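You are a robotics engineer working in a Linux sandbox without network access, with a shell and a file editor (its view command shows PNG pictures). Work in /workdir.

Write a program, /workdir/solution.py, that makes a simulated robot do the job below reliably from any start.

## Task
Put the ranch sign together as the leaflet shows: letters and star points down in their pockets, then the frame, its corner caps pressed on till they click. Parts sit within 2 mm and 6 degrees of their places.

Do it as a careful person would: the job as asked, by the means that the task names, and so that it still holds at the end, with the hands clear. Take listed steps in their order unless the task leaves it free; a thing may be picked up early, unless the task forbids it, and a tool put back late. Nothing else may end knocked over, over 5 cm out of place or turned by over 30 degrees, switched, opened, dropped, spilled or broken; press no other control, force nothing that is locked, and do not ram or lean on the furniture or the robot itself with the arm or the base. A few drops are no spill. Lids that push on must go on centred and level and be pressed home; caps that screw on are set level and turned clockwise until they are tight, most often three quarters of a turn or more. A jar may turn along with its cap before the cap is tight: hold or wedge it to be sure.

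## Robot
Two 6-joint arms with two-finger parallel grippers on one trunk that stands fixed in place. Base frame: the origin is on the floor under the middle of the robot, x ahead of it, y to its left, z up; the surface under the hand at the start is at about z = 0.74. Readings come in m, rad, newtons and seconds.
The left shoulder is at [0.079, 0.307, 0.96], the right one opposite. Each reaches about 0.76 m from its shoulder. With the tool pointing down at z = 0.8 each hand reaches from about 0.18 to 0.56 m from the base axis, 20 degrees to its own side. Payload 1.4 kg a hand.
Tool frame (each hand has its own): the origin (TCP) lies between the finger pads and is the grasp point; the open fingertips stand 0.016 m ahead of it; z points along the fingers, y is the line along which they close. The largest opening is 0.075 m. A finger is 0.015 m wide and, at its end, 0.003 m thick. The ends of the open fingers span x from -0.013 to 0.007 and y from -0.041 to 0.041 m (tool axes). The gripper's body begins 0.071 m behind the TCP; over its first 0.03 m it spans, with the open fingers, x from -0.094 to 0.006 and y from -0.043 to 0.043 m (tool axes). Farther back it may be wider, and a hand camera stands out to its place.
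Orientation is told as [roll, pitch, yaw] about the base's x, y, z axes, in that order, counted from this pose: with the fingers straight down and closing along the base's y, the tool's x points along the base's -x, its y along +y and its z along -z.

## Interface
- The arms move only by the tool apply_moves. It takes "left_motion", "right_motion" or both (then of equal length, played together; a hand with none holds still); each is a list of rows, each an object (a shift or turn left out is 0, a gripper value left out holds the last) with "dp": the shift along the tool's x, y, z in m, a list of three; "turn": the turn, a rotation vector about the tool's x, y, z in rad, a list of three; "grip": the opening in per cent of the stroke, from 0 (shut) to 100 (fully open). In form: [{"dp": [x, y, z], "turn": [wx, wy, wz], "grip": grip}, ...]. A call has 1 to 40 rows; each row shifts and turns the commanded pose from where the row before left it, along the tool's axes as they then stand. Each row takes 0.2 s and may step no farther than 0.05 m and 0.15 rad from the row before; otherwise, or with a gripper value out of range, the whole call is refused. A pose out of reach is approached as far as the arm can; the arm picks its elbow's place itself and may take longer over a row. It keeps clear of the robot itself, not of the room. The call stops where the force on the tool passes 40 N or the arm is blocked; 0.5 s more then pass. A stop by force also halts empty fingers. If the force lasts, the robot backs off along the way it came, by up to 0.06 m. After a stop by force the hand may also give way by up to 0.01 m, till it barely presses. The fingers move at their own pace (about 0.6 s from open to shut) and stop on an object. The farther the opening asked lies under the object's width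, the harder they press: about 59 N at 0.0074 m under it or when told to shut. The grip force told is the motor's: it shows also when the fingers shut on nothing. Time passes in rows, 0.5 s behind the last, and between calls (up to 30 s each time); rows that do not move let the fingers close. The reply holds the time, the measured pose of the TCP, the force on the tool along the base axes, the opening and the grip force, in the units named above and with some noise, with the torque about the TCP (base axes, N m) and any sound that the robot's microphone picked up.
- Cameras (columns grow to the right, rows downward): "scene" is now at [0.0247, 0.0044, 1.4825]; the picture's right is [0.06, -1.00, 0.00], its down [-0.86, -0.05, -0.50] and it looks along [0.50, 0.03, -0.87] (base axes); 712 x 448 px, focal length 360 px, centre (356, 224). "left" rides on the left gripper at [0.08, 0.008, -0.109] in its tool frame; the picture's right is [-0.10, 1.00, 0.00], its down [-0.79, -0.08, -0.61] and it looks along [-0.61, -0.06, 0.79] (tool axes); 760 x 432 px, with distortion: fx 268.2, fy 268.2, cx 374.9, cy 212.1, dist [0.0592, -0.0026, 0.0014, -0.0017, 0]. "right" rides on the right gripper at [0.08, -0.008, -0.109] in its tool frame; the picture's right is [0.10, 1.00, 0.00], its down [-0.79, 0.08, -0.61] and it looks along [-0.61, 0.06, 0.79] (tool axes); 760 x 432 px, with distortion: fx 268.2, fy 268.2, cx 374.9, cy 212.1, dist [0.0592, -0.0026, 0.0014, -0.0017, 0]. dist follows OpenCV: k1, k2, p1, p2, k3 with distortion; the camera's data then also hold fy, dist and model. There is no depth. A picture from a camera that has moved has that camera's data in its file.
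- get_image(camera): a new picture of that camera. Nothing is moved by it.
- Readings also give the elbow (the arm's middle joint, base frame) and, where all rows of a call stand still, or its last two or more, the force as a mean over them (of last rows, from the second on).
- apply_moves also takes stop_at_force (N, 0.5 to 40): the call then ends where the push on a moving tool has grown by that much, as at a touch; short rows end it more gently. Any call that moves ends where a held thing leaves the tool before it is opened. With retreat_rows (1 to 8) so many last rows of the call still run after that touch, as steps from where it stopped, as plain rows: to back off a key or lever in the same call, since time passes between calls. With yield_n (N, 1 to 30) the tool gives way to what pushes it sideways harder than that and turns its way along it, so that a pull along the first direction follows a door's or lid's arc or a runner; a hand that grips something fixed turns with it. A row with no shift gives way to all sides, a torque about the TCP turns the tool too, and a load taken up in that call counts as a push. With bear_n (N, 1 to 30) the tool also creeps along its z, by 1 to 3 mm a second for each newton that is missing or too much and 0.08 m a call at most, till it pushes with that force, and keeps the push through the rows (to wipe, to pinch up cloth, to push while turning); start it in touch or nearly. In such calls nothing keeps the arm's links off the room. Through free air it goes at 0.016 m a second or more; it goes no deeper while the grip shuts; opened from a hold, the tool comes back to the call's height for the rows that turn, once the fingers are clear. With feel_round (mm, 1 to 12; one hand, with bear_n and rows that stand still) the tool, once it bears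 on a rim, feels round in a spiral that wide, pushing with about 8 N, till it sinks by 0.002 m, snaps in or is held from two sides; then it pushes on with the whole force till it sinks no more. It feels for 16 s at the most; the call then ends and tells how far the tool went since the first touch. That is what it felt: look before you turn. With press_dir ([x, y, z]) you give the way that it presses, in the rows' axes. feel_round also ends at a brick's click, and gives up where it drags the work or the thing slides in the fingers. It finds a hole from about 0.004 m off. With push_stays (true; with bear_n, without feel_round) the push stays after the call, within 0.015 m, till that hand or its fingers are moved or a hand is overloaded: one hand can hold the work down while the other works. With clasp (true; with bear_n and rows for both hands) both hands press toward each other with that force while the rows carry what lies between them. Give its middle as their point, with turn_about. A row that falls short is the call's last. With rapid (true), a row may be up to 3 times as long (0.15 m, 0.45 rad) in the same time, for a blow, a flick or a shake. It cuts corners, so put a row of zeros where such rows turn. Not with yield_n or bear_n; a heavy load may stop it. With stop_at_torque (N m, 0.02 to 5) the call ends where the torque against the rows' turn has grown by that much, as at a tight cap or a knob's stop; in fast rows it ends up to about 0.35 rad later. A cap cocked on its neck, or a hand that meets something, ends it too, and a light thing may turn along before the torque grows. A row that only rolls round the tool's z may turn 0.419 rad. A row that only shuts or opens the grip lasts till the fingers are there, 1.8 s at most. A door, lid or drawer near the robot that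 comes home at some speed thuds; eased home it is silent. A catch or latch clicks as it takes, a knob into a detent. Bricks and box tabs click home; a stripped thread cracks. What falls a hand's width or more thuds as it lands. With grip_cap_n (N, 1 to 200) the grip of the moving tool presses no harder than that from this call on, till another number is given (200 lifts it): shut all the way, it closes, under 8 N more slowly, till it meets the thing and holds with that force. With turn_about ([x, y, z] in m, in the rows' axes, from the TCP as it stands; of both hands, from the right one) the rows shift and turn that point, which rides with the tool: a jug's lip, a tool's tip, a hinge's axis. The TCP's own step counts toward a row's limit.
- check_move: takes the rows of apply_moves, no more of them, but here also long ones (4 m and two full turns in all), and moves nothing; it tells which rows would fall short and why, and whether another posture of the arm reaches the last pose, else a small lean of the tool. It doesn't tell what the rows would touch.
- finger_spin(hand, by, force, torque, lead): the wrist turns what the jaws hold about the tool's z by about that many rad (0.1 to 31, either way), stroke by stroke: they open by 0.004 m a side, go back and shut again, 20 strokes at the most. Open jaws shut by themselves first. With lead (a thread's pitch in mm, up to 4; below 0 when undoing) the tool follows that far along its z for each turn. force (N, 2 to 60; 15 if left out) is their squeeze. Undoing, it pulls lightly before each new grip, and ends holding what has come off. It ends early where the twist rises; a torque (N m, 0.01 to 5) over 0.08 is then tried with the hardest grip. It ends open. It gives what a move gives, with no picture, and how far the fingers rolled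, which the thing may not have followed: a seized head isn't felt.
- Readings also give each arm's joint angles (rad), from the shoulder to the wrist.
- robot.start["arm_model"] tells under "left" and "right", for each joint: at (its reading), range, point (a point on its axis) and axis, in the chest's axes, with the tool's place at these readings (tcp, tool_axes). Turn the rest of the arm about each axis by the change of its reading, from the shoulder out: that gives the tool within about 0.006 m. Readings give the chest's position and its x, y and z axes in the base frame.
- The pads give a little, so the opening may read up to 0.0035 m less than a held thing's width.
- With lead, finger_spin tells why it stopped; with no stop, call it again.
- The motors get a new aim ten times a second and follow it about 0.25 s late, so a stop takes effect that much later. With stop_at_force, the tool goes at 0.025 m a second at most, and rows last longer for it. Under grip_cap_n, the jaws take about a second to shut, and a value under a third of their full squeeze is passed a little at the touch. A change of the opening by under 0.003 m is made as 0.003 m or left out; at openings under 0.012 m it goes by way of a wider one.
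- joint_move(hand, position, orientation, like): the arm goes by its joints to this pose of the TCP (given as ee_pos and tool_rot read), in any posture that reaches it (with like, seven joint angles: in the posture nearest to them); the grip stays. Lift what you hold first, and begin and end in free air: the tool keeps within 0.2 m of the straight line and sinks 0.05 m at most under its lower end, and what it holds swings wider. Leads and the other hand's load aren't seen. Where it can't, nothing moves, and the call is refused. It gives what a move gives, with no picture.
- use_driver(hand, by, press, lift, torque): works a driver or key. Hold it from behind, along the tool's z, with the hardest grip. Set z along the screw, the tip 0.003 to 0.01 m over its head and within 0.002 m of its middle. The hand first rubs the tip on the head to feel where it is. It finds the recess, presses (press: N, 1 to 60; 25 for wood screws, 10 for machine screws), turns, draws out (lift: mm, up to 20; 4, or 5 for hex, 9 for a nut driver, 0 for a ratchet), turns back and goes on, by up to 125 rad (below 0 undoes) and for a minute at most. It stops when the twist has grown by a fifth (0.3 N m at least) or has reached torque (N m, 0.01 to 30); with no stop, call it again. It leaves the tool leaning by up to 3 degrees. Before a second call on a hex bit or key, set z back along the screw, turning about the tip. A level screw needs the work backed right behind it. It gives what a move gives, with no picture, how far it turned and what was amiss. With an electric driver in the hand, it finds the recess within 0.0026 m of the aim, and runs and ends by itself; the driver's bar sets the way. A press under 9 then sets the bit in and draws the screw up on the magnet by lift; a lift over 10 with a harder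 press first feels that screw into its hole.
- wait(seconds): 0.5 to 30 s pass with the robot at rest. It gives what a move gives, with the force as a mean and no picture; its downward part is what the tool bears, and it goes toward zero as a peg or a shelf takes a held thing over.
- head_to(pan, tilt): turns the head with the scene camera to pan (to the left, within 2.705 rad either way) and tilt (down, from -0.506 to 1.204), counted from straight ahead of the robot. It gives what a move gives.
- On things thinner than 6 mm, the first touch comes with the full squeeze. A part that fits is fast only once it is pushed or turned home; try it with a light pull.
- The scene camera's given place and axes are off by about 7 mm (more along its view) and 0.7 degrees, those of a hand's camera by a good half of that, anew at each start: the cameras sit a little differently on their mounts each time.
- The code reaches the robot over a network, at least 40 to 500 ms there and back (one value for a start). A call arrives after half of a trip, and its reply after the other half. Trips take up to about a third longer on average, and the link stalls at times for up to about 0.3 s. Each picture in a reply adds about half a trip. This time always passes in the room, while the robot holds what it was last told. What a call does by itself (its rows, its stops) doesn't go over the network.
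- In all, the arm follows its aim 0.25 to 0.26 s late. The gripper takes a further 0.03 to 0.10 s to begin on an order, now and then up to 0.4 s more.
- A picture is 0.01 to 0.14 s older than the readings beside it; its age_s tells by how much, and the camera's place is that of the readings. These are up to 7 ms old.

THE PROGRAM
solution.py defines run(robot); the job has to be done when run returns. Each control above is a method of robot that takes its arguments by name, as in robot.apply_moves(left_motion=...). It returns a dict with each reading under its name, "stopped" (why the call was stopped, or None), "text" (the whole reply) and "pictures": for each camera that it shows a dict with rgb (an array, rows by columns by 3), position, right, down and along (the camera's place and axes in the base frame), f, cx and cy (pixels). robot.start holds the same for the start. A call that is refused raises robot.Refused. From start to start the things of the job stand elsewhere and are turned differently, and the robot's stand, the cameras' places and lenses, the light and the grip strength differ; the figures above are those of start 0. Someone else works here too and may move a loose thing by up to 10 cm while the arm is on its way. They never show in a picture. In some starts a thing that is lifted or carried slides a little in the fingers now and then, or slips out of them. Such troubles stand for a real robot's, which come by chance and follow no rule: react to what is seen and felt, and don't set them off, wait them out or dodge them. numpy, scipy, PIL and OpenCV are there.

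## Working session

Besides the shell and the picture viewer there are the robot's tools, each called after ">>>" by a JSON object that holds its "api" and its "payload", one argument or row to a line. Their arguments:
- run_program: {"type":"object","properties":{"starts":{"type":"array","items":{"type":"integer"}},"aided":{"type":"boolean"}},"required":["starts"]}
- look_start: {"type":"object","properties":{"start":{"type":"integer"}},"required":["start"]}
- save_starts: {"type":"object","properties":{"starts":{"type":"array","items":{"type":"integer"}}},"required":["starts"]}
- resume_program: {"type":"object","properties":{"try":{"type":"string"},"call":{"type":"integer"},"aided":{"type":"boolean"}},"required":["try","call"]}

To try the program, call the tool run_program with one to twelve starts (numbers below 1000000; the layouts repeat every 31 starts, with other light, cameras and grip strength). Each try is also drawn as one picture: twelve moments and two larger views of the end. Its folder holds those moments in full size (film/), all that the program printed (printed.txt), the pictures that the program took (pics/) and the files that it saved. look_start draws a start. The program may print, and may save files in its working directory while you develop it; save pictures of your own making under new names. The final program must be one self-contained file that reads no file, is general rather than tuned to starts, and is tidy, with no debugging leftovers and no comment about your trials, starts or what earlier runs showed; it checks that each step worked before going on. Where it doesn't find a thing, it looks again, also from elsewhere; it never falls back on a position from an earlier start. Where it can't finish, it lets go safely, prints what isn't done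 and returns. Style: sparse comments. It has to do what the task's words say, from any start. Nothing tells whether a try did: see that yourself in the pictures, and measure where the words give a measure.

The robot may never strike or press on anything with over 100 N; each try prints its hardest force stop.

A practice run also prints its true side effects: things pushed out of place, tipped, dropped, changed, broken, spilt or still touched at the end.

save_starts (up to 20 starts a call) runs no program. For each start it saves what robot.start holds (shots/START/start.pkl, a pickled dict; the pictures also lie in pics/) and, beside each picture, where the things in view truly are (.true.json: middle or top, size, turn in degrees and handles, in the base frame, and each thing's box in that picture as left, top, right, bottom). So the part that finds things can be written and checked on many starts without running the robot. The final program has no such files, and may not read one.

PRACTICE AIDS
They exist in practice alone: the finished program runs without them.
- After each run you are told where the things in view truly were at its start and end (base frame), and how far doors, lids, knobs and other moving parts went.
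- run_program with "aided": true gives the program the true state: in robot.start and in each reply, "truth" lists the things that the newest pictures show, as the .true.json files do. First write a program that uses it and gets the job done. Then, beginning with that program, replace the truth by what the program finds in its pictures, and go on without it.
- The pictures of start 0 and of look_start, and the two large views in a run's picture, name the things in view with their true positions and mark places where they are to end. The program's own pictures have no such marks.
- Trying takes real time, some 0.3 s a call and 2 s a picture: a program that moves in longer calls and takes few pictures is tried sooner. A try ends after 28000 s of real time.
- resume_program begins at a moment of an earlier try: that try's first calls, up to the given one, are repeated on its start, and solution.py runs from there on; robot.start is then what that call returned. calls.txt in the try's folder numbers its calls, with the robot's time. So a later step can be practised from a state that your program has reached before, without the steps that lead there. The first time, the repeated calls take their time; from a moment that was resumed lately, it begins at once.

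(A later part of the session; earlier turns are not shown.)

```bash
cd /workdir; cat src/d_view.py src/g_survey.py
```

```text
# ---------------------------------------------------------------- pictures

FINE = 4
HALF = 3
NEAR = 0.012
VIVID = np.float32(2 * np.eye(3) - 1 / 3)


def clip_near(P):
    out = []
    for a, b in zip(P, np.roll(P, -1, 0)):
        if a[2] >= NEAR:
            out.append(a)
        if (a[2] >= NEAR) != (b[2] >= NEAR):
            out.append(a + (b - a) * (NEAR - a[2]) / (b[2] - a[2]))
    return np.array(out)


class Fit:
    """A fitted pose, with its covariance, the share of its edges that were seen, and their number."""

    def __init__(self, T, cov=None, share=0.0, count=0):
        self.T, self.cov, self.share, self.count = T, cov, share, count


class View:
    """A picture in which shapes are fitted by their edges. Poses are in the camera's frame."""

    def __init__(self, pic):
        self.rgb = np.asarray(pic["rgb"], np.float32)
        self.soft = cv2.GaussianBlur(self.rgb, (0, 0), 0.6) @ VIVID
        self.h, self.w = self.rgb.shape[:2]
        self.f, self.c = pic["f"], np.array([pic["cx"], pic["cy"]])
        self.dist = np.array(pic.get("dist", np.zeros(5)), float)
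        self.told = tidy(pose(np.array([pic["right"], pic["down"], pic["along"]]).T, pic["position"]))
        self.even = self.read(np.stack(np.meshgrid(np.arange(self.w), np.arange(self.h)), -1), self.rgb)

    def project(self, X):
        return X[..., :2] / np.maximum(X[..., 2:], 1e-4) * self.f + self.c

    def distort(self, uv):
        x, y = np.moveaxis((uv - self.c) / self.f, -1, 0)
        k1, k2, p1, p2, k3 = self.dist
        r = np.minimum(x * x + y * y, 9)
        g = 1 + r * (k1 + r * (k2 + r * k3))
        return np.stack([x * g + 2 * p1 * x * y + p2 * (r + 2 * x * x),
                         y * g + p1 * (r + 2 * y * y) + 2 * p2 * x * y], -1) * self.f + self.c

    def read(self, uv, image=None):
        raw = self.distort(uv).astype(np.float32)
        return cv2.remap(self.soft if image is None else image, raw, None, cv2.INTER_CUBIC,
                         borderMode=cv2.BORDER_REPLICATE)

    def inside(self, uv, edge=2):
        raw = self.distort(uv)
        return ((raw >= edge) & (raw <= (self.w - 1 - edge, self.h - 1 - edge))).all(-1)

    def paint(self, items):
        """Face numbers, FINE times finer than the picture; later items cover earlier ones."""
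        ids = np.zeros((self.h * FINE, self.w * FINE), np.uint16)
        firsts, colours, first = [], [np.array([[140.0, 135, 128]])], 1
        for shape, T in items:
            X, eye = apply(T, shape.V), inv(T)[:3, 3]
            uv = self.project(X)
            fine = np.round(((uv + 0.5) * FINE - 0.5).clip(-1e5, 1e5) * 16).astype(np.int32)
            away = shape.centres - eye
            front = (away * shape.normals).sum(1) < 0
            for f in np.lexsort((-(away ** 2).sum(1), shape.layers)):
                if not front[f]:
                    continue
                loops = []
                for loop in shape.faces[f][0]:
                    if X[loop, 2].min() >= NEAR:
                        loops.append(fine[loop])
                    elif X[loop, 2].max() > NEAR:
                        cut = self.project(clip_near(X[loop]))
                        loops.append(np.round(((cut + 0.5) * FINE - 0.5) * 16).astype(np.int32))
                if loops:
                    cv2.fillPoly(ids, loops, int(first + f), cv2.LINE_8, 4)
            firsts.append(first)
            colours.append(shape.colours)
            first += len(shape.faces)
        return ids, firsts + [first], np.vstack(colours)

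    def tint(self, ids, colours, uv, trust):
        """The faces' colours as this picture shows them round the points uv."""
        small, near = ids[FINE // 2::FINE, FINE // 2::FINE], np.zeros((self.h, self.w), np.uint8)
        near[uv[:, 1].astype(int).clip(0, self.h - 1), uv[:, 0].astype(int).clip(0, self.w - 1)] = 1
        cross = cv2.getStructuringElement(cv2.MORPH_CROSS, (3, 3))
        pure = (cv2.erode(small, cross) == cv2.dilate(small, cross)) & (cv2.dilate(near, np.ones((15, 15))) > 0)
        k, seen = small[pure], self.even[pure]
        n = np.bincount(k, minlength=len(colours))[:, None]
        total = np.stack([np.bincount(k, seen[:, c], len(colours)) for c in range(3)], 1)
        colours = colours + trust * (total - n * colours) / (n + 12)
        if n[0] > 50:
            colours[0] = np.median(seen[k == 0], 0)
        return colours

    def edge_points(self, shape, T, gap):
        eye = inv(T)[:3, 3]
        front = ((shape.centres - eye) * shape.normals).sum(1) < 0
        a, b, f, g = shape.edges.T
        live = np.flatnonzero(np.where(shape.soft, front[f] != front[g], front[f] | front[g]))
        A, B = shape.V[a[live]], shape.V[b[live]]
        depth = np.maximum(apply(T, (A + B) / 2)[:, 2], 0.1)
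        n = np.maximum(np.linalg.norm(B - A, axis=1) * self.f / depth / gap, 1).astype(int)
        e = np.repeat(np.arange(len(live)), n)
        s = (np.arange(n.sum()) - np.repeat(np.cumsum(n) - n, n) + 0.5) / n[e]
        return live[e], A[e] + (B - A)[e] * s[:, None], (B - A)[e]

    def measure(self, items, moving, reach, gap, trust):
        """Slides the painted profile of each edge point across the picture and scores each shift."""
        ids, firsts, colours = self.paint(items)
        rows = []
        for k in moving:
            shape, T = items[k]
            edge, P, along = self.edge_points(shape, T, gap)
            rows.append(np.c_[apply(T, P), along @ T[:3, :3].T, shape.edges[edge, 2:] + firsts[k]])
        rows = np.vstack(rows)
        rows = rows[(rows[:, 2] > 0.03) & self.inside(self.project(rows[:, :3]), 5)]
        if len(rows) < 6:
            return None
        X = rows[:, :3]
        uv = self.project(X)
        colours = self.tint(ids, colours, uv, trust) @ VIVID
        t = self.project(X + 0.01 * rows[:, 3:6]) - uv
        t /= np.linalg.norm(t, axis=1, keepdims=True) + 1e-12
        n = t[:, ::-1] * (1, -1)

        def grid(across):
            return (uv[:, None, None] + n[:, None, None] * across[:, None, None]
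                    + t[:, None, None] * np.array([-1.0, 0, 1])[:, None])

        across = np.arange(-(HALF + 1) * 4, (HALF + 1) * 4 + 1) / 4
        fine = np.round((grid(across) + 0.5) * FINE - 0.5).astype(int)
        faces = ids[fine[..., 1].clip(0, self.h * FINE - 1), fine[..., 0].clip(0, self.w * FINE - 1)]
        middle = faces[:, np.abs(across) <= 0.5, 1]
        keep = ((middle == rows[:, 6:7]) | (middle == rows[:, 7:8])).any(1)
        model, m = colours[faces].mean(2), len(across) // 2
        model[:, m - 1], model[:, m + 1] = model[:, m - 2], model[:, m + 2]
        model[:, m] = (model[:, m - 2] + model[:, m + 2]) / 2
        model = 4 * gaussian_filter1d(model, 4 * 0.95, axis=1, order=1, mode="nearest")[:, 4:-4:2]
        taper = np.cos(np.linspace(-1.2, 1.2, model.shape[1]))[:, None] ** 2
        power = (model ** 2 * taper).sum((1, 2))
        keep &= power > 40
        if keep.sum() < 6:
            return None
        X, uv, n, t, model, power = (v[keep] for v in (X, uv, n, t, model, power))
        spots = grid(np.arange(-(reach + HALF) * 2 - 1, (reach + HALF) * 2 + 2) / 2)
        seen = self.read(spots.reshape(len(X), -1, 2)).reshape(len(X), -1, 3, 3).mean(2)
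        seen = np.lib.stride_tricks.sliding_window_view(seen[:, 2:] - seen[:, :-2], model.shape[1], axis=1)
        dot = np.einsum("jdck,jkc->jd", seen, (model * taper).astype(np.float32))
        own = np.einsum("jdck,jdck,k->jd", seen, seen, taper[:, 0].astype(np.float32))
        score = dot / np.sqrt(power[:, None] * (own + 0.04 * power[:, None] + 25))
        return X, n, score.clip(0, 1) ** 2, dot / np.sqrt(power[:, None])

    def slopes(self, X, n, frame):
        """How far each edge point moves across its edge as the frame shifts and turns."""
        z = X[:, 2:]
        g = np.c_[n, -(n * X[:, :2]).sum(1, keepdims=True) / z] * self.f / z
        g = g @ frame[:3, :3]
        return np.c_[g, np.cross(apply(inv(frame), X), g)]

    @staticmethod
    def peaks(score, strength, expect, width):
        reach = (score.shape[1] - 1) / 4
        at = np.arange(score.shape[1]) / 2 - reach
        top = np.zeros(score.shape, bool)
        top[:, 1:-1] = (strength[:, 1:-1] >= strength[:, :-2]) & (strength[:, 1:-1] > strength[:, 2:])
        k = (top * score * np.exp(-0.5 * ((at - expect[:, None]) / width) ** 2)).argmax(1).clip(1, len(at) - 2)
        j = np.arange(len(k))
        a, b, c = strength[j, k - 1], strength[j, k], strength[j, k + 1]
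        off = at[k] + (0.25 * (a - c) / np.minimum(a - 2 * b + c, -1e-6)).clip(-0.5, 0.5)
        return off, score[j, k] * top[j, k], b

    def fit(self, items, moving, frame, sigma, reaches=(6, 3, 2), gap=4.0):
        """Moves the items numbered in moving, which ride on frame, onto their edges in the picture."""
        items, total, rng, frame = list(items), np.zeros(6), np.random.default_rng(0), tidy(frame)
        info = np.diag(1 / sigma ** 2) if sigma.ndim == 1 else np.linalg.inv(sigma)
        root, start, result = np.linalg.cholesky(np.linalg.inv(info)), frame, Fit(frame)
        for turn, reach in enumerate(reaches):
            found = self.measure(items, moving, reach, gap * (1 + (reach > 8)), 1 if turn and reach <= 3 else 0.3)
            if found is None:
                return Fit(frame)
            X, n, score, strength = found
            J, step = self.slopes(X, n, frame), np.zeros(6)
            if reach > 4:
                step = self.search(J, score, reach, root * (1 if turn == 0 else 0.4), rng)
            for width in (2.0, 1.2, 0.8, 0.6):
                off, quality, contrast = self.peaks(score, strength, J @ step, 1.5 * width)
                miss = off - J @ step
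                w = quality ** 2 / (0.16 + (4 / np.maximum(contrast, 1)) ** 2) / (1 + (miss / width) ** 2) ** 2 / 2
                H = J.T * w @ J + info
                step = np.linalg.solve(H, J.T * w @ off - info @ total)
            move = frame @ to_pose(step) @ inv(frame)
            frame = tidy(move @ frame)
            total = to_vec(inv(start) @ frame)
            for k in moving:
                items[k] = (items[k][0], move @ items[k][1])
            good = (quality > 0.45) & (np.abs(off - J @ step) < 0.8)
            result = Fit(frame, np.linalg.inv(H), float(good.mean()), int(good.sum()))
        return result

    @staticmethod
    def search(J, score, reach, root, rng):
        rows, best, size = np.arange(len(J))[:, None], np.zeros((6, 1)), 1.0
        back = np.linalg.inv(root)
        weight = np.sqrt((J @ np.linalg.inv(J.T @ J + back.T @ back) * J).sum(1))
        weight /= weight.sum() + 1e-12
        scale = min(1.0, 0.6 * reach / np.median(np.linalg.norm(J @ root, axis=1)))
        for blur, count in ((reach / 5, 1500), (reach / 8, 600), (reach / 14, 400), (0.6, 300)):
            field = gaussian_filter1d(maximum_filter1d(score ** 2, 1 + 2 * int(blur), 1), 2 * max(blur, 0.6), 1)
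            field = np.pad(field, ((0, 0), (1, 1)))
            tries = np.c_[best, best[:, rng.integers(best.shape[1], size=count)]
                          + scale * size * root @ rng.standard_normal((6, count))]
            k = np.round(2 * (J @ tries + reach) + 1).astype(int).clip(0, field.shape[1] - 1)
            value = weight @ field[rows, k] - 0.003 * ((back @ tries) ** 2).sum(0)
            best, size = tries[:, np.argsort(-value)[:8]], size * 0.45
        return best[:, 0]


# ---------------------------------------------------------------- the table from the head's camera

CELL = 0.002
TABLE = np.array([(-0.64, -0.218), (0.64, -0.218), (0.64, 0.46), (-0.64, 0.46)])


def ramp(x, zero, one):
    return np.clip((x - zero) / (one - zero), 0, 1).astype(np.float32)


def disc(size):
    return cv2.getStructuringElement(cv2.MORPH_ELLIPSE, (size, size))


def blobs(mask, least):
    _, labels, stats, _ = cv2.connectedComponentsWithStats(mask.astype(np.uint8))
    return [np.argwhere(labels == k)[:, ::-1] for k in np.argsort(-stats[:, 4]) if k and stats[k, 4] >= least]


class Chart:
    """A picture laid flat on a level plane; columns run along x and rows along y."""

    def __init__(self, view, camera, low, high, z, cell=CELL):
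        self.eye, self.low, self.z, self.cell = camera[:3, 3], np.array(low), z, cell
        self.xy = np.stack(np.meshgrid(*(np.arange(a, b, cell) for a, b in zip(low, high))), -1)
        uv = view.project(apply(inv(camera), np.insert(self.xy, 2, z, -1)))
        self.rgb, self.seen = view.read(uv, view.rgb), view.inside(uv)

    def cast(self, X, z):
        """Where the rays through these points meet another height."""
        return self.eye + (X - self.eye) * (z - self.eye[2]) / (X[..., 2:] - self.eye[2])

    def cells(self, X):
        return (self.cast(X, self.z)[..., :2] - self.low) / self.cell

    def point(self, cell, z):
        return self.cast(np.insert(self.low + np.array(cell) * self.cell, 2, self.z, -1), z)

    def cover(self, X, grow=0):
        mask = np.zeros(self.seen.shape, np.uint8)
        cv2.fillConvexPoly(mask, np.round(hull(self.cells(X))).astype(np.int32), 1)
        return cv2.dilate(mask, disc(1 + 2 * grow)) > 0

    def turned(self, image, yaw):
        """The image turned so that the direction yaw runs along its rows, and the way back."""
        size = int(np.hypot(*image.shape))
        M = np.c_[rz(yaw)[:2, :2], np.array(image.shape[::-1]) / 2 - rz(yaw)[:2, :2] @ (size / 2, size / 2)]
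        return cv2.warpAffine(image, M, (size, size), flags=cv2.INTER_LINEAR | cv2.WARP_INVERSE_MAP), M


def best_of(score):
    _, top, _, at = cv2.minMaxLoc(score)
    return top, np.array(at, float)


def find_board(view):
    chart = Chart(view, view.told, (0.22, -0.4), (0.85, 0.5), FACE_Z, 0.004)
    r, g, b = np.moveaxis(chart.rgb / np.median(chart.rgb[chart.seen], 0), -1, 0)
    brown, found = np.float32((r > 1.25 * b) & (r > 1.1 * g) & chart.seen), []
    for yaw in np.arange(-120, -59, 4) * DEG:
        image, back = chart.turned(brown, yaw)
        top, at = best_of(2 * cv2.blur(image, (89, 67)) - cv2.blur(image, (99, 77)))
        found.append((top, yaw, *chart.point(back @ (*at, 1), FACE_Z)))
    _, yaw, x, y, z = max(found)
    return flat(x, y, z, yaw)


class Survey:
    """Finds the loose parts, and whatever else stands on the table, by their colours and outlines."""

    def __init__(self, view, bench=None, hands=()):
        self.view, self.bench = view, bench or Bench(find_board(view))
        self.camera = self.aim_camera(bench is None)
        if self.camera is None:
            return
        bench = self.bench
        table = apply(bench.board, np.insert(TABLE, 2, TABLE_Z - FACE_Z, 1))
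        chart = self.chart = Chart(view, self.camera, table.min(0)[:2] - 0.05, table.max(0)[:2] + 0.03, FACE_Z)
        self.known = chart.cover(table) | chart.cover(table + (0, 0, 0.018)) & chart.seen
        self.board = chart.cover(apply(bench.board, BOARD.V), 1)
        r, g, b = np.moveaxis(chart.rgb / self.table_grey(), -1, 0)
        brightest = np.maximum(r, np.maximum(g, b))
        self.cream, self.red = ramp(np.minimum(g, b), 1.12, 1.42), ramp(r - 1.9 * g + 0.5 * b, -0.1, 0.2)
        self.wood = ramp(r - b, 0.25, 0.5) * ramp(g, 0.7, 0.9) * ramp(np.abs(b / (g + 0.01) - 0.68), 0.17, 0.1)
        self.dark = ramp(brightest, 0.72, 0.5) * ramp(r - b, 0.2, 0.08)
        self.vivid = brightest - np.minimum(r, np.minimum(g, b)) > 0.35
        self.known &= cv2.morphologyEx(np.uint8(brightest < 0.62) * ~self.board, cv2.MORPH_OPEN, disc(17)) == 0
        bench.leaflet = self.find_leaflet() or bench.leaflet
        if bench.leaflet:
            self.known &= ~chart.cover(bench.leaflet.sheet, 2)
        for points in hands:
            self.known &= ~chart.cover(points, 3)
        for part in bench.parts:
            if part.place is not None:
                self.known &= ~chart.cover(apply(part.T, part.kind.shape.V), 1)

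    def aim_camera(self, first):
        """Where the camera is, by the board's outline. The first picture fixes the board's own place."""
        bench, told = self.bench, self.view.told
        rows = [row for row in bench.scenery(told) if row[2] is True or row[2].place is not None]
        fit = self.view.fit([row[:2] for row in rows], range(len(rows)), inv(told) @ bench.board,
                            spread(15, 15, 8, 0.7, 0.7, 2), (16, 8, 3, 2), 3)
        if fit.share < 0.4:
            return None
        if first:
            bench.board = level(told @ fit.T, FACE_Z)
        return bench.board @ inv(fit.T)

    def table_grey(self):
        rgb, free = self.chart.rgb, self.known & ~self.board
        grey = np.median(rgb[free], 0)
        n = rgb / grey
        bare = np.float32(free & (np.ptp(n, axis=-1) < 0.15) & (n[..., 1] > 0.6) & (n[..., 1] < 1.25))
        return (cv2.blur(rgb * bare[..., None], (41, 41)) + 0.1 * grey) / (cv2.blur(bare, (41, 41)) + 0.1)[..., None]

    def find_leaflet(self):
        """The upright white sheet, as an obstacle that leans back from its foot."""
        view, chart = self.view, self.chart
        grey = np.median(chart.rgb[self.known & ~self.board], 0)
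        white = np.uint8((view.even > np.minimum(1.35 * grey, 235)).all(-1))
        white[int(0.62 * view.h):] = 0
        for pixels in blobs(white, 1500)[:3]:
            outline = np.float32(hull(pixels))
            quad = cv2.approxPolyDP(outline, 0.03 * cv2.arcLength(outline, True), True)[:, 0]
            if len(quad) != 4:
                continue
            quad = quad[np.argsort(-quad[:, 1])]
            rays = apply(self.camera, np.c_[(quad - view.c) / view.f, np.ones(4)])
            A, B, C, D = chart.cast(rays, TABLE_Z)
            if not 0.2 < norm(A - B) < 0.6 or norm(A + B - 2 * self.bench.board[:3, 3]) > 0.9:
                continue
            top = np.clip(chart.eye[2] - (chart.eye[2] - TABLE_Z) * norm(A - B) / norm(C - D), 0.9, 1.1)
            C, D = chart.cast(rays[2:], top)
            along = (B - A) / norm(B - A)
            normal = np.cross(along, (C + D - A - B) / 2)
            normal *= np.sign(normal @ (chart.eye - A)) / norm(normal)
            back = -0.25 * normal[:2] / norm(normal[:2])
            feet = [A[:2] - 0.005 * along[:2], B[:2] + 0.005 * along[:2]]
            block = Block(feet + [p + back for p in feet], top, (normal, normal @ A + 0.005))
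            block.sheet = np.array([A, B, C, D])
            return block

    def stencil(self, kind, T, origin, size):
        """Weights for a part's look at T: for its top or whole outline, and against a rim round it."""
        X, fine = apply(T, kind.shape.V), np.zeros((4 * size, 4 * size), np.uint8)
        cells = self.chart.cells(X) - origin
        loops = [cells[loop] for loop in kind.shape.faces[-1][0]] if kind in LETTER_KINDS else [hull(cells)]
        cv2.fillPoly(fine, [np.round(4 * loop + 1.5).astype(np.int32) for loop in loops], 255)
        inside = cv2.GaussianBlur(cv2.resize(fine, (size, size), interpolation=cv2.INTER_AREA) / np.float32(255),
                                  (0, 0), 0.6)
        weights = (2 * inside - 1) * cv2.dilate(np.uint8(inside > 0.5), disc(7))
        return np.float32(weights / np.abs(weights).sum())

    def small_parts(self, kinds, colour):
        """Candidates as (score, part) at each patch of this colour."""
        chart, found = self.chart, []
        size = 2 * int(kinds[0].radius / CELL + 9)
        field = np.pad((2 * colour - 1) * self.known, size)
        solid = cv2.morphologyEx(np.uint8(colour * self.known > 0.5), cv2.MORPH_OPEN, disc(3))
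        for cells in blobs(cv2.morphologyEx(solid, cv2.MORPH_CLOSE, disc(5)), 25)[:14]:
            middle = cells.mean(0).round()
            low, high = np.minimum(cells.min(0) + 3, middle - 6), np.maximum(cells.max(0) - 3, middle + 6)
            (x0, y0), (x1, y1) = (low + size // 2).astype(int), (high + 3 * size // 2).astype(int)
            floor = self.bench.floor(chart.point(middle, FACE_Z + 0.01))
            spot = chart.point(middle, floor + 0.012)
            for kind in kinds:
                yaws = np.arange(0, kind.period or 1e-6, 7.5 * DEG)
                scores = np.array([cv2.matchTemplate(field[y0:y1, x0:x1], self.stencil(
                    kind, flat(*spot[:2], floor, yaw), middle - size // 2, size), cv2.TM_CCORR) for yaw in yaws])
                for _ in range(1 + int(len(cells) * CELL ** 2 > 2.2 * kind.radius ** 2) * 2):
                    k, j, i = np.unravel_index(scores.argmax(), scores.shape)
                    at = chart.point(low + (i, j), floor + 0.012)
                    found.append((scores[k, j, i], Part(kind, flat(*at[:2], floor, yaws[k]))))
                    scores[:, max(j - 6, 0):j + 7, max(i - 6, 0):i + 7] = -1
        return found

    def rails(self):
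        chart, found = self.chart, []
        face = chart.cover(apply(self.bench.board, np.insert(box(0.16, 0.114), 2, 0, 1)), 0)
        field = np.float32((2 * self.wood - 1) * (self.known & (face | ~self.board)))
        field = cv2.resize(field, None, fx=0.5, fy=0.5, interpolation=cv2.INTER_AREA)
        for yaw in np.arange(0, 180, 1.5) * DEG:
            image, back = chart.turned(field, yaw)
            for kind in (LONG, SHORT):
                n = 2 * int(kind.outline[:, 0].max() / CELL / 2) + 1
                inside, longer, wider = (cv2.boxFilter(image, -1, size, normalize=False)
                                         for size in ((n, 5), (n + 12, 5), (n, 9)))
                score = (0.5 * inside / (5 * n) - 0.3 * (longer - inside) / 60 - 0.2 * (wider - inside) / (4 * n))
                score[inside < 0.3 * 5 * n] = 0
                for _ in range(3):
                    top, at = best_of(score)
                    if top < 0.4:
                        break
                    cv2.rectangle(score, tuple((at - (n, 3)).astype(int)), tuple((at + (n, 3)).astype(int)), 0, -1)
                    cell = 2 * (back @ (*at, 1)) + 0.5
                    floor = self.bench.floor(chart.point(cell, FACE_Z + 0.016))
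                    found.append((top, Part(kind, flat(*chart.point(cell, floor + 0.016)[:2], floor, yaw))))
        return found

    def loose_parts(self):
        """The best candidates that don't overlap, no more of a kind than are still to be placed."""
        found = (self.small_parts(LETTER_KINDS, self.cream) + self.small_parts([STAR], self.red)
                 + self.small_parts([CAP], self.dark) + self.rails())
        parts, taken = [], np.zeros(self.known.shape, bool)
        for score, part in sorted(found, key=lambda row: -row[0]):
            kind = part.kind
            if score < 0.45 or sum(p.kind is kind for p in parts) + len(self.bench.placed(kind)) >= len(kind.places):
                continue
            cover = self.chart.cover(apply(part.T, np.insert(kind.outline, 2, kind.height, 1)))
            if (cover & taken).sum() < 0.25 * cover.sum():
                part.score = score  #DEV
                parts.append(part)
                taken |= cover
        return parts

    def obstacles(self, parts):
        chart, rest = self.chart, (self.vivid | (self.cream > 0.5)) & self.known & ~self.board
        for part in parts:
            rest &= ~chart.cover(apply(part.T, part.kind.shape.V), 4)
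        things = [chart.point(cells, TABLE_Z + 0.012)[:, :2] for cells in blobs(cv2.erode(np.uint8(rest), disc(3)), 60)]
        return [Block(grown(hull(P), 0.003), TABLE_Z + 0.045) for P in things]
```

```bash
cd /workdir/dev; ls; cat build.py devblock.py common.py ed.py sm.py rp.py p1.py p2.py
```

```text
__pycache__
ba.py
base0.py
bfit.pkl
bposes.pkl
build.py
c1.py
common.py
devblock.py
ed.py
exp010.py
f1.py
f2.py
f3.py
f4.py
f5.py
f6.py
g1.py
g2.py
geo0.py
gfit.pkl
j1.pkl
j1.py
j2.py
j3.py
j4.py
j5.py
j6.py
k1.py
lay.py
lay2.py
layouts.pkl
m1.py
m2.py
m3.py
m4.py
m5.py
p1.py
p2.py
rig.py
rp.py
s1.py
s2.py
s3.py
s4.py
s5.py
s6.py
sm.py
surveys.pkl
t1.py
t2.py
t5.pkl
tab.py
tab2.py
v1.py
v2.py
v3.py
vis0.py
import glob,sys,re
src=''.join(open(f).read() for f in sorted(glob.glob('/workdir/src/*.py')))
if sys.argv[1]=='final':
    src=''.join(l for l in src.splitlines(True) if not l.rstrip().endswith('#DEV')).replace('dev_stages(STAGES)','STAGES').replace('except Trouble as trouble:  #','except Trouble:  #')
else:
    src="import os\nos.environ['OMP_NUM_THREADS']=os.environ['OPENBLAS_NUM_THREADS']='1'\n"+src+open('/workdir/dev/devblock.py').read()+'_CFG = dict(%s)\n'%(sys.argv[2] if len(sys.argv)>2 else '')
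open('/workdir/solution.py','w').write(src); compile(src,'solution.py','exec'); print(len(src.splitlines()),'lines')


# ================================================================ DEV ONLY
import os, sys, pickle, time, traceback
np.set_printoptions(suppress=True, precision=3, linewidth=200)
_OUT, _LOG, _SIGHTS, _STATE = None, [], [], {}
def note(*a, **k):
    print(*[str(x).replace('  ', ' ').replace('  ', ' ') if isinstance(x, np.ndarray) else x for x in a], **k, file=_OUT, flush=True)
def mmdeg(T): return (to_vec(T) / spread(1, 1, 1, 1, 1, 1)).round(1)
def dev_stages(S): return [S[k] for k in _CFG.get('stages', range(5))]
def keep_sight(s):
    b, a = s.bench, s.arm
    _SIGHTS.append(dict(n=len(_LOG), side=a.side, z=a.body.z.copy(), P=a.body.P.copy(), q=a.body.q.copy(), spot=a.body.spot, width=a.width,
                        grasp=a.grasp, taken=a.taken, held=b.parts.index(a.held) if a.held in b.parts else None, board=b.board,
                        parts=[(p.kind.name, p.T, p.place) for p in b.parts], by=sys._getframe(2).f_code.co_name))
    note('#%d' % len(_LOG), end=' ')
_NAMES = {'wooden %s letter' % k.name.lower(): k for k in LETTER_KINDS}
_NAMES.update({'star point': STAR, 'short frame rail': SHORT, 'long frame rail': LONG, 'corner cap': CAP})
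def truth_of(part, goal):
    T = [t for t in _LOG[-1]['reply'].get('truth', []) if _NAMES.get(t['name']) is part.kind]
    if not T: return ''
    t = min(T, key=lambda t: norm(t['centre'] - goal[:3, 3]))
    return 'TRUTH z%.3f tilt %s' % (t['centre'][2], t['tilt']) if norm(t['centre'] - goal[:3, 3]) < .04 else ''
class Logged:
    def __init__(s, robot): s.robot, s.start, s.Refused = robot, robot.start, robot.Refused
    def __getattr__(s, name):
        def f(**k):
            r = getattr(s.robot, name)(**k); c = dict(r)
            if c.get('pictures'): c['pictures'] = {n: {a: b for a, b in p.items() if a != 'rgb'} for n, p in c['pictures'].items()}
            _LOG.append(dict(name=name, args=k, reply=c))
            if r.get('stopped'): note('STOP', r['stopped'][:150])
            if r.get('heard'): note('HEARD', r['heard'], end=' ')
            return r
        return f
_run = run
def run(robot):
    global _OUT
    _OUT, t0 = open('out.txt', 'w'), time.time()
    try: _run(Logged(robot))
    except Exception: traceback.print_exc(file=_OUT); print('CRASH')
    finally:
        note('\nreal', round(time.time() - t0), 'cpu', round(time.process_time()), 'clock', max(l['reply'].get('clock', 0) for l in _LOG))
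        pickle.dump(dict(log=_LOG, sights=_SIGHTS), open('log.pkl', 'wb'))
import os
os.environ['OMP_NUM_THREADS']=os.environ['OPENBLAS_NUM_THREADS']='1'
import glob,pickle,time,json,sys
def note(*a,**k): pass
def keep_sight(s): pass
def mmdeg(T): return (to_vec(T)/spread(1,1,1,1,1,1)).round(1)
for _f in sorted(glob.glob('/workdir/src/*.py')): exec(compile(open(_f).read(),_f,'exec'))
np.set_printoptions(suppress=True,precision=4,linewidth=200)
def save(n,im): cv2.imwrite('/workdir/view/'+n+'.png',np.ascontiguousarray(np.clip(im,0,255).astype('u1')[...,::-1]) if im.ndim==3 else im)
def pics(run):
    L=pickle.load(open(f'/workdir/runs/{run}/log.pkl','rb')); out={}
    for i,l in enumerate(L):
        if l['name']=='get_image':
            c=l['args']['camera']; p=dict(l['reply']['pictures'][c]); p.update(cam=c,tag=l.get('tag'),state=l['state'],cmd=l.get('cmd')); out[i]=p
    return out
def overlay(v,items,scale=2,roi=None,col=(0,255,255)):
    ids,_,_=v.paint(items)
    x0,y0,x1,y1=roi or (0,0,v.w,v.h)
    U,V=np.meshgrid((np.arange(int((x1-x0)*scale))+.5)/scale-.5+x0,(np.arange(int((y1-y0)*scale))+.5)/scale-.5+y0)
    im=v.read(np.stack([U,V],-1),v.rgb)
    k=ids[np.round((V+.5)*FINE-.5).astype(int).clip(0,ids.shape[0]-1),np.round((U+.5)*FINE-.5).astype(int).clip(0,ids.shape[1]-1)]
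    e=(k!=np.roll(k,1,0))|(k!=np.roll(k,1,1)); e&=((np.arange(e.shape[0])[:,None]//2+np.arange(e.shape[1])//2)%2==0)
    im[e]=col; return im
def montage(t,n):
    t=list(t)
    while len(t)%n: t.append(t[0]*0)
    return np.vstack([np.hstack(t[j:j+n]) for j in range(0,len(t),n)])
def label(im,s): return cv2.putText(np.ascontiguousarray(np.clip(im,0,255).astype('u1')),str(s),(4,16),0,.5,(255,255,0),1)
_COL=[(230,25,75),(60,180,75),(0,130,200),(245,130,48),(145,30,180),(70,200,200),(240,50,230),(128,128,0),(0,0,0),(128,0,0),(0,0,128),(128,128,128)]
def plot(sets,title='',xl=None,yl=None,size=(430,330),line=False):
    im=np.full((size[1],size[0],3),255,'u1'); X=np.concatenate([np.ravel(s[0]) for s in sets]); Y=np.concatenate([np.ravel(s[1]) for s in sets])
    xl=xl or (X.min(),X.max()+1e-9); yl=yl or (Y.min(),Y.max()+1e-9)
    f=lambda x,y:(int(30+(x-xl[0])/(xl[1]-xl[0])*(size[0]-40)),int(size[1]-18-(y-yl[0])/(yl[1]-yl[0])*(size[1]-38)))
    def ticks(a,b):
        st=10**np.floor(np.log10((b-a)/3)); st*=[k for k in (1,2,5,10) if (b-a)/(st*k)<9][0]; return np.arange(np.ceil(a/st),b/st+1e-9)*st
    for x in ticks(*xl): cv2.line(im,f(x,yl[0]),f(x,yl[1]),(220,220,220)); cv2.putText(im,'%g'%round(x,6),(f(x,0)[0]-8,size[1]-4),0,.35,(0,0,0))
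    for y in ticks(*yl): cv2.line(im,f(xl[0],y),f(xl[1],y),(220,220,220)); cv2.putText(im,'%g'%round(y,6),(1,f(0,y)[1]+3),0,.35,(0,0,0))
    for k,s in enumerate(sets):
        P=[f(x,y) for x,y in zip(s[0],s[1])]
        for p in P: cv2.circle(im,p,2,_COL[k%12],-1)
        if line: cv2.polylines(im,[np.array(P)],False,_COL[k%12])
    cv2.putText(im,title,(34,13),0,.45,(0,0,0)); return im
def path(p): return p if p.startswith('/') else '/workdir/src/'+p+('' if p.endswith('.py') else '.py')
def sub(p,*pairs):
    p=path(p); s=open(p).read()
    for a,b in pairs:
        if s.count(a)!=1: print('!!! MISS',p,s.count(a),a[:90]); continue
        s=s.replace(a,b)
    open(p,'w').write(s)
def cut(p,a,b,new):
    p=path(p); s=open(p).read(); i=s.index(a); j=s.index(b,i+1) if b else len(s)
    open(p,'w').write(s[:i]+new+s[j:])
import sys,re,glob
for run in sorted(glob.glob('/workdir/runs/'+sys.argv[1])):
    s=open(run+'/out.txt').read(); print('==',run[14:])
    s=re.sub(r'\[[^\]]*\]|\([-\d. ]+\)','',s)
    s=re.sub(r'#\d+ |\b[bph][01]\.\d\d[/|]?[\d.]* |\bd\d+\.\d |miss |end |w-[\d.]+|down |-> |lean |\(via[^)]*\)|HEARD snap|calibrated \w+ \d|TRUTH |tilt 0\b','',s)
    s=re.sub(r'\n\s+(try|LEFT)',r' \1',s); s=re.sub(r'\n\s*(s\d)',r' \1',s); s=re.sub(r'\n\s*\n',' ',s); s=re.sub(r'\n ',' ',s); s=re.sub(' +',' ',s)
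    s=re.sub(r's(\d\.\d\d)/\d+ off ',r's\1/',s).replace('star point','st').replace(' rail','').replace('left','L').replace('right','R').replace('to None','relay').replace('try ','t').replace('True','T').replace('False','F')
    print(s[:int(sys.argv[2]) if len(sys.argv)>2 else 6000])
from common import *
KN={k.name:k for k in KINDS}
_c={}
def data(run):
    if run not in _c: _c[run]=pickle.load(open(f'/workdir/runs/{run}/log.pkl','rb'))
    return _c[run]
def pic(run,n):
    l=data(run)['log'][n-1]; (c,p),=l['reply']['pictures'].items(); p=dict(p)
    k=sum(l['name']=='get_image' for l in data(run)['log'][:n-1])
    f=sorted((f for f in glob.glob(f'/workdir/runs/{run}/pics/*.png') if '/000_' not in f),key=lambda f:int(f.split('/')[-1].split('_')[0]))[k]; assert f.endswith(c+'.png')
    p['rgb']=cv2.imread(f)[...,::-1]; return p
class FA:
    at=Arm.at
def sight(run,n):
    s=[s for s in data(run)['sights'] if s['n']==n][0]
    b=Bench(s['board'])
    for name,T,place in s['parts']: p=Part(KN[name],T); p.place=place; b.parts.append(p)
    a=FA(); a.side=s['side']; a.sign=1 if a.side=='left' else -1; a.body=Body(a.sign); a.body.z,a.body.P,a.body.q,a.body.spot=s['z'].copy(),s['P'].copy(),s['q'],s['spot']
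    a.width,a.grasp,a.taken=s['width'],s['grasp'],s['taken']; a.held=None if s['held'] is None else b.parts[s['held']]
    v=View(pic(run,n)); a.picture=lambda:v
    return Sight(b,a)
def show(S,scale=1,roi=None): return overlay(S.view,[r[:2] for r in S.expected(S.body.camera())],scale,roi)
if __name__=='__main__':
    t=[]; opt=dict(n=2,scale=.85,roi=None,board=True,hand=True,raw=False); opt.update(eval('dict(%s)'%(sys.argv[2] if len(sys.argv)>2 else '')))
    for run,idx in eval(sys.argv[1]):
        for n in idx:
            S=sight(run,n)
            if opt['board']: S.board()
            if opt['hand'] and S.arm.held: S.in_hand()
            if opt['raw']: t.append(label(overlay(S.view,[],opt['scale'],opt['roi']),f'{run} {n}'))
            t.append(label(show(S,opt['scale'],opt['roi']),f'{run} {n}'))
    save('a',montage(t,opt['n']))
from lay import *
from collections import Counter
class FakeArm:
    def __init__(s,side): s.side=side; s.sign=1 if side=='left' else -1; s.body=Body(s.sign)
S=pickle.load(open(sys.argv[1],'rb')); done=set(); arms=[FakeArm('left'),FakeArm('right')]
for k,p in S.items():
    n=int(k.split('start')[1])%31
    if n in done: continue
    done.add(n); s=Survey(View(p)); b=s.bench; b.parts=[q for q in s.loose_parts() if q.score>.7]; b.others=s.obstacles(b.parts); o=[]; t0=time.time(); moves=0
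    for kinds in (LETTER_KINDS,[STAR],[SHORT],[LONG],[CAP]):
        for part in sorted(b.loose(kinds),key=lambda p:(KINDS.index(p.kind),norm((p.T-b.board)[:2,3]))):
            w=part.kind.name[:2]+':'
            for leg in range(4):
                P=Planner(b,arms,part,Counter()); m=P.best()
                if m is None:
                    r=min(norm(part.T[:2,3]-a.body.shoulder[:2]) for a in arms); w+='NONE(take %.1f put %.1f r%.3f)'%(P.taking.min(),P.placing.min(),r); break
                moves+=1; w+='%s%d'%(m.arm.side[0].upper(),round(m.grasp.lean/DEG)); part.T=m.end; part.place=m.place
                if leg==0: c=P.total
                if m.place is not None:
                    w+=('b%d'%round(m.entries[0].bank/DEG) if getattr(m.entries[0],'bank',0) else '')+('(%.0f)'%c if c>6 else ''); break
            if part.place is None and b.open_places(part.kind): part.place=b.open_places(part.kind)[0]; part.T=b.goal(part.kind,part.place)
            o.append(w)
    print(n,b.board[:2,3].round(2),moves,'%.0fs'%(time.time()-t0),*o)
from lay import *
b=Bench(flat(.435,0,FACE_Z,-np.pi/2))
for k in range(1,5):
    p=Part(STAR,b.goal(STAR,k)); p.place=k; b.parts.append(p)
bl=b.blocks(); G=b.goal(STAR,0)
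for g in GRASPS[STAR][:2*len(LEANS)]:
    print(round(g.lean/DEG),[(room(bl,(G@S@g.T)[None],g.width+sp)*1e3).round(1) for S,sp in zip(ENTRIES[STAR][0].stations,(0,.003))],(room(bl,(G@g.T)[None],g.width)*1e3).round(1))
```

View /workdir/start0/pics/000_scene.png

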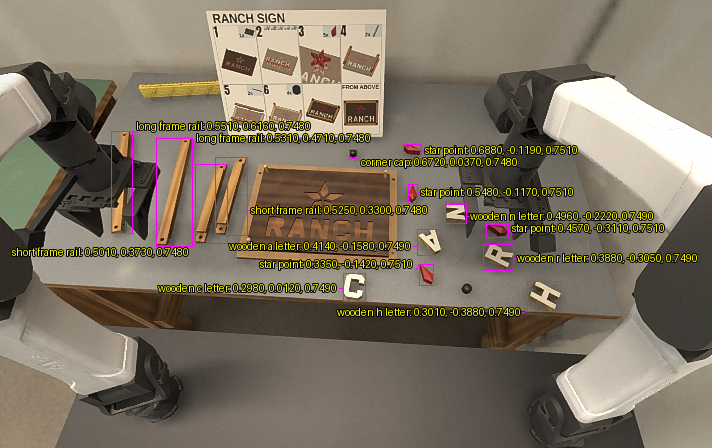

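```bash
cd /workdir/dev; cat lay.py g1.py; python p2.py; python sm.py '015_start35'; ls ../runs/015_start35 ../runs/015_start35/film
```

```text
from rig import *
def truth(n):
    out=[]
    for f in sorted(glob.glob(f'/workdir/shots/{n%31}/pics/*.true.json')):
        for t in json.load(open(f))['things']:
            if 'centre' in t and not any(o['name']==t['name'] and norm(np.array(t['centre'])-o['centre'])<.01 for o in out): out.append(t)
    return out
if __name__=='__main__':
    print(sorted(os.listdir('/workdir/shots')))
    for t in truth(0): print({k:v for k,v in t.items() if k not in('box',)})
    for n in range(31):
        T=truth(n); from collections import Counter
        c=Counter(NAMES[t['name']].name if t['name'] in NAMES else t['name'] for t in T)
        print(n,sum(t['name'] in NAMES for t in T),[k for k in c if k not in [K.name for K in KINDS]])
from rp import *
rows=[]
for run in sorted(os.path.basename(r) for r in glob.glob('/workdir/runs/'+sys.argv[1])):
    D=data(run); L=D['log']
    for s in D['sights']:
        if s['by']!='take': continue
        S=sight(run,s['n']); a=S.arm
        part=min(S.bench.loose(),key=lambda p:norm((p.T-a.at)[:3,3]))
        if part.kind is not STAR or not S.lying(part): continue
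        k=[k for k in range(s['n'],s['n']+3) if 'grip_cap_n' in L[k]['args']]
        if not k: continue
        r=L[k[0]-1]['reply']
        if L[k[0]-1]['name']!='get_image':
            R=Rotation.from_euler('xyz',r[a.side+'_tool_rot']).as_matrix()@DOWN; a.body.arrive(backward(pose(R,r[a.side+'_ee_pos']-a.body.shoulder))[0])
        G=inv(a.at)@part.T; sh=[apply(G,np.array([(x,-8.25,z) for z in(16.8,13,9)])*MM)*1e3 for x in(-10.9,10.9)]
        tip=apply(G,np.array((0,23,13))*MM)*1e3; c=min(sh,key=lambda c:norm(c[1]-tip))if 0 else min(sh,key=lambda c:abs(c[1][0]-tip[0]))
        rows.append((round(6.3-c[0][0],1) if tip[0]<0 else 99,run[-2:],s['n'],round(tilt_of(a.at@pose(DOWN))/DEG),c[:,[0,2]].round(1).tolist(),round(L[k[0]]['reply'][a.side+'_gripper_width']*1e3,1)))
for r in sorted(rows): print(*r)
-30 [array([3.6]), array([0.1])] [1.5]
-15 [array([4.6]), array([1.])] [2.2]
0 [array([4.]), array([0.6])] [2.]
10 [array([4.2]), array([0.7])] [2.2]
20 [array([4.2]), array([0.8])] [1.8]
28 [array([4.4]), array([0.9])] [1.2]
35 [array([4.7]), array([0.4])] [1.2]
41 [array([3.3]), array([-0.3])] [0.2]
46 [array([-9.]), array([-0.7])] [-0.4]
-30 [array([0.2]), array([-2.7])] [-2.2]
-15 [array([2.7]), array([-0.7])] [-0.7]
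0 [array([3.1]), array([-0.3])] [1.1]
10 [array([4.9]), array([0.9])] [1.5]
20 [array([4.5]), array([1.2])] [2.6]
28 [array([5.2]), array([1.1])] [2.6]
35 [array([5.4]), array([1.8])] [2.5]
41 [array([5.2]), array([1.2])] [2.6]
46 [array([5.2]), array([1.2])] [2.7]
== 015_start35
look 18 5 T 
4 R R -15 to 0 t2 s0.58/1.0 HOME s0.83/0.7 LEFT T z0.762 
46 A R 0 to 0 t3 s0.67/0.7 HOME s0.75/0.6 LEFT T z0.762 
79 N R 0 to 0 t0 s0.66/0.5 HOME s0.71/0.5 LEFT T z0.762 
105 C R 41 relay 126 C R 0 to 0 t0 s0.62/0.7 HOME s0.66/0.7 LEFT T z0.762 
152 H R 0 to 0 t0 s0.71/0.5 HOME s0.79/0.6 LEFT T z0.762 
179 st R 0 to 2 t0 s0.72/0.6 HOME s0.87/0.8 LEFT T z0.764 
205 st R 20 to 1 TROUBLE the fingers didn't close on the part
look 18 4 T 
218 st R 10 to 1 t0 s0.35/1.1 HOME s0.66/1.5 LEFT T z0.764 
243 st R 10 to 0 t0 s0.38/0.4 HOME s0.67/0.8 LEFT T z0.764 
270 st R 10 to 4 t0 s0.41/1.2 HOME s0.60/0.7 LEFT T z0.764 
297 st R 20 relay 318 st L 20 to 3 t0 s0.35/0.5 HOME s0.64/1.3 LEFT T z0.764 
358 short L 0 to 1 t0 HOME s0.91/1.0 LEFT T z0.766 
400 short L 10 to 0 t0 FAIL t0 FAIL t0 FAIL t0 FAIL TROUBLE the part doesn't go in look 18 4 T 
507 short L 20 to 0 t0 HOME s0.93/1.9 LEFT F z0.766 
550 long L 0 to 0 t0 FAIL t0 HOME s0.95/1.4 LEFT T z0.766 
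602 long L 0 to 1 t0 FAIL t0 FAIL t0 FAIL t0 HOME s0.78/0.6 LEFT T z0.766 
716 cap R 0 to 1 t1 HOME s1.00/1.3 LEFT T z0.783 
745 cap R 0 to 2 t1 HOME s0.95/0.5 LEFT T z0.783 
771 cap R 20 to 0 t0 HOME s0.67/0.8 LEFT T 
800 cap R 0 relay 824 cap L 0 to 3 t0 HOME s0.87/0.5 LEFT T real 1402 cpu 30 clock 864.4

../runs/015_start35:
calls.txt
film
film.png
log.pkl
out.txt
pics
printed.txt
solution.py

../runs/015_start35/film:
00_0s.png
01_26s.png
02_75s.png
03_111s.png
04_148s.png
05_213s.png
06_258s.png
07_364s.png
08_467s.png
09_570s.png
10_794s.png
11_865s.png
```

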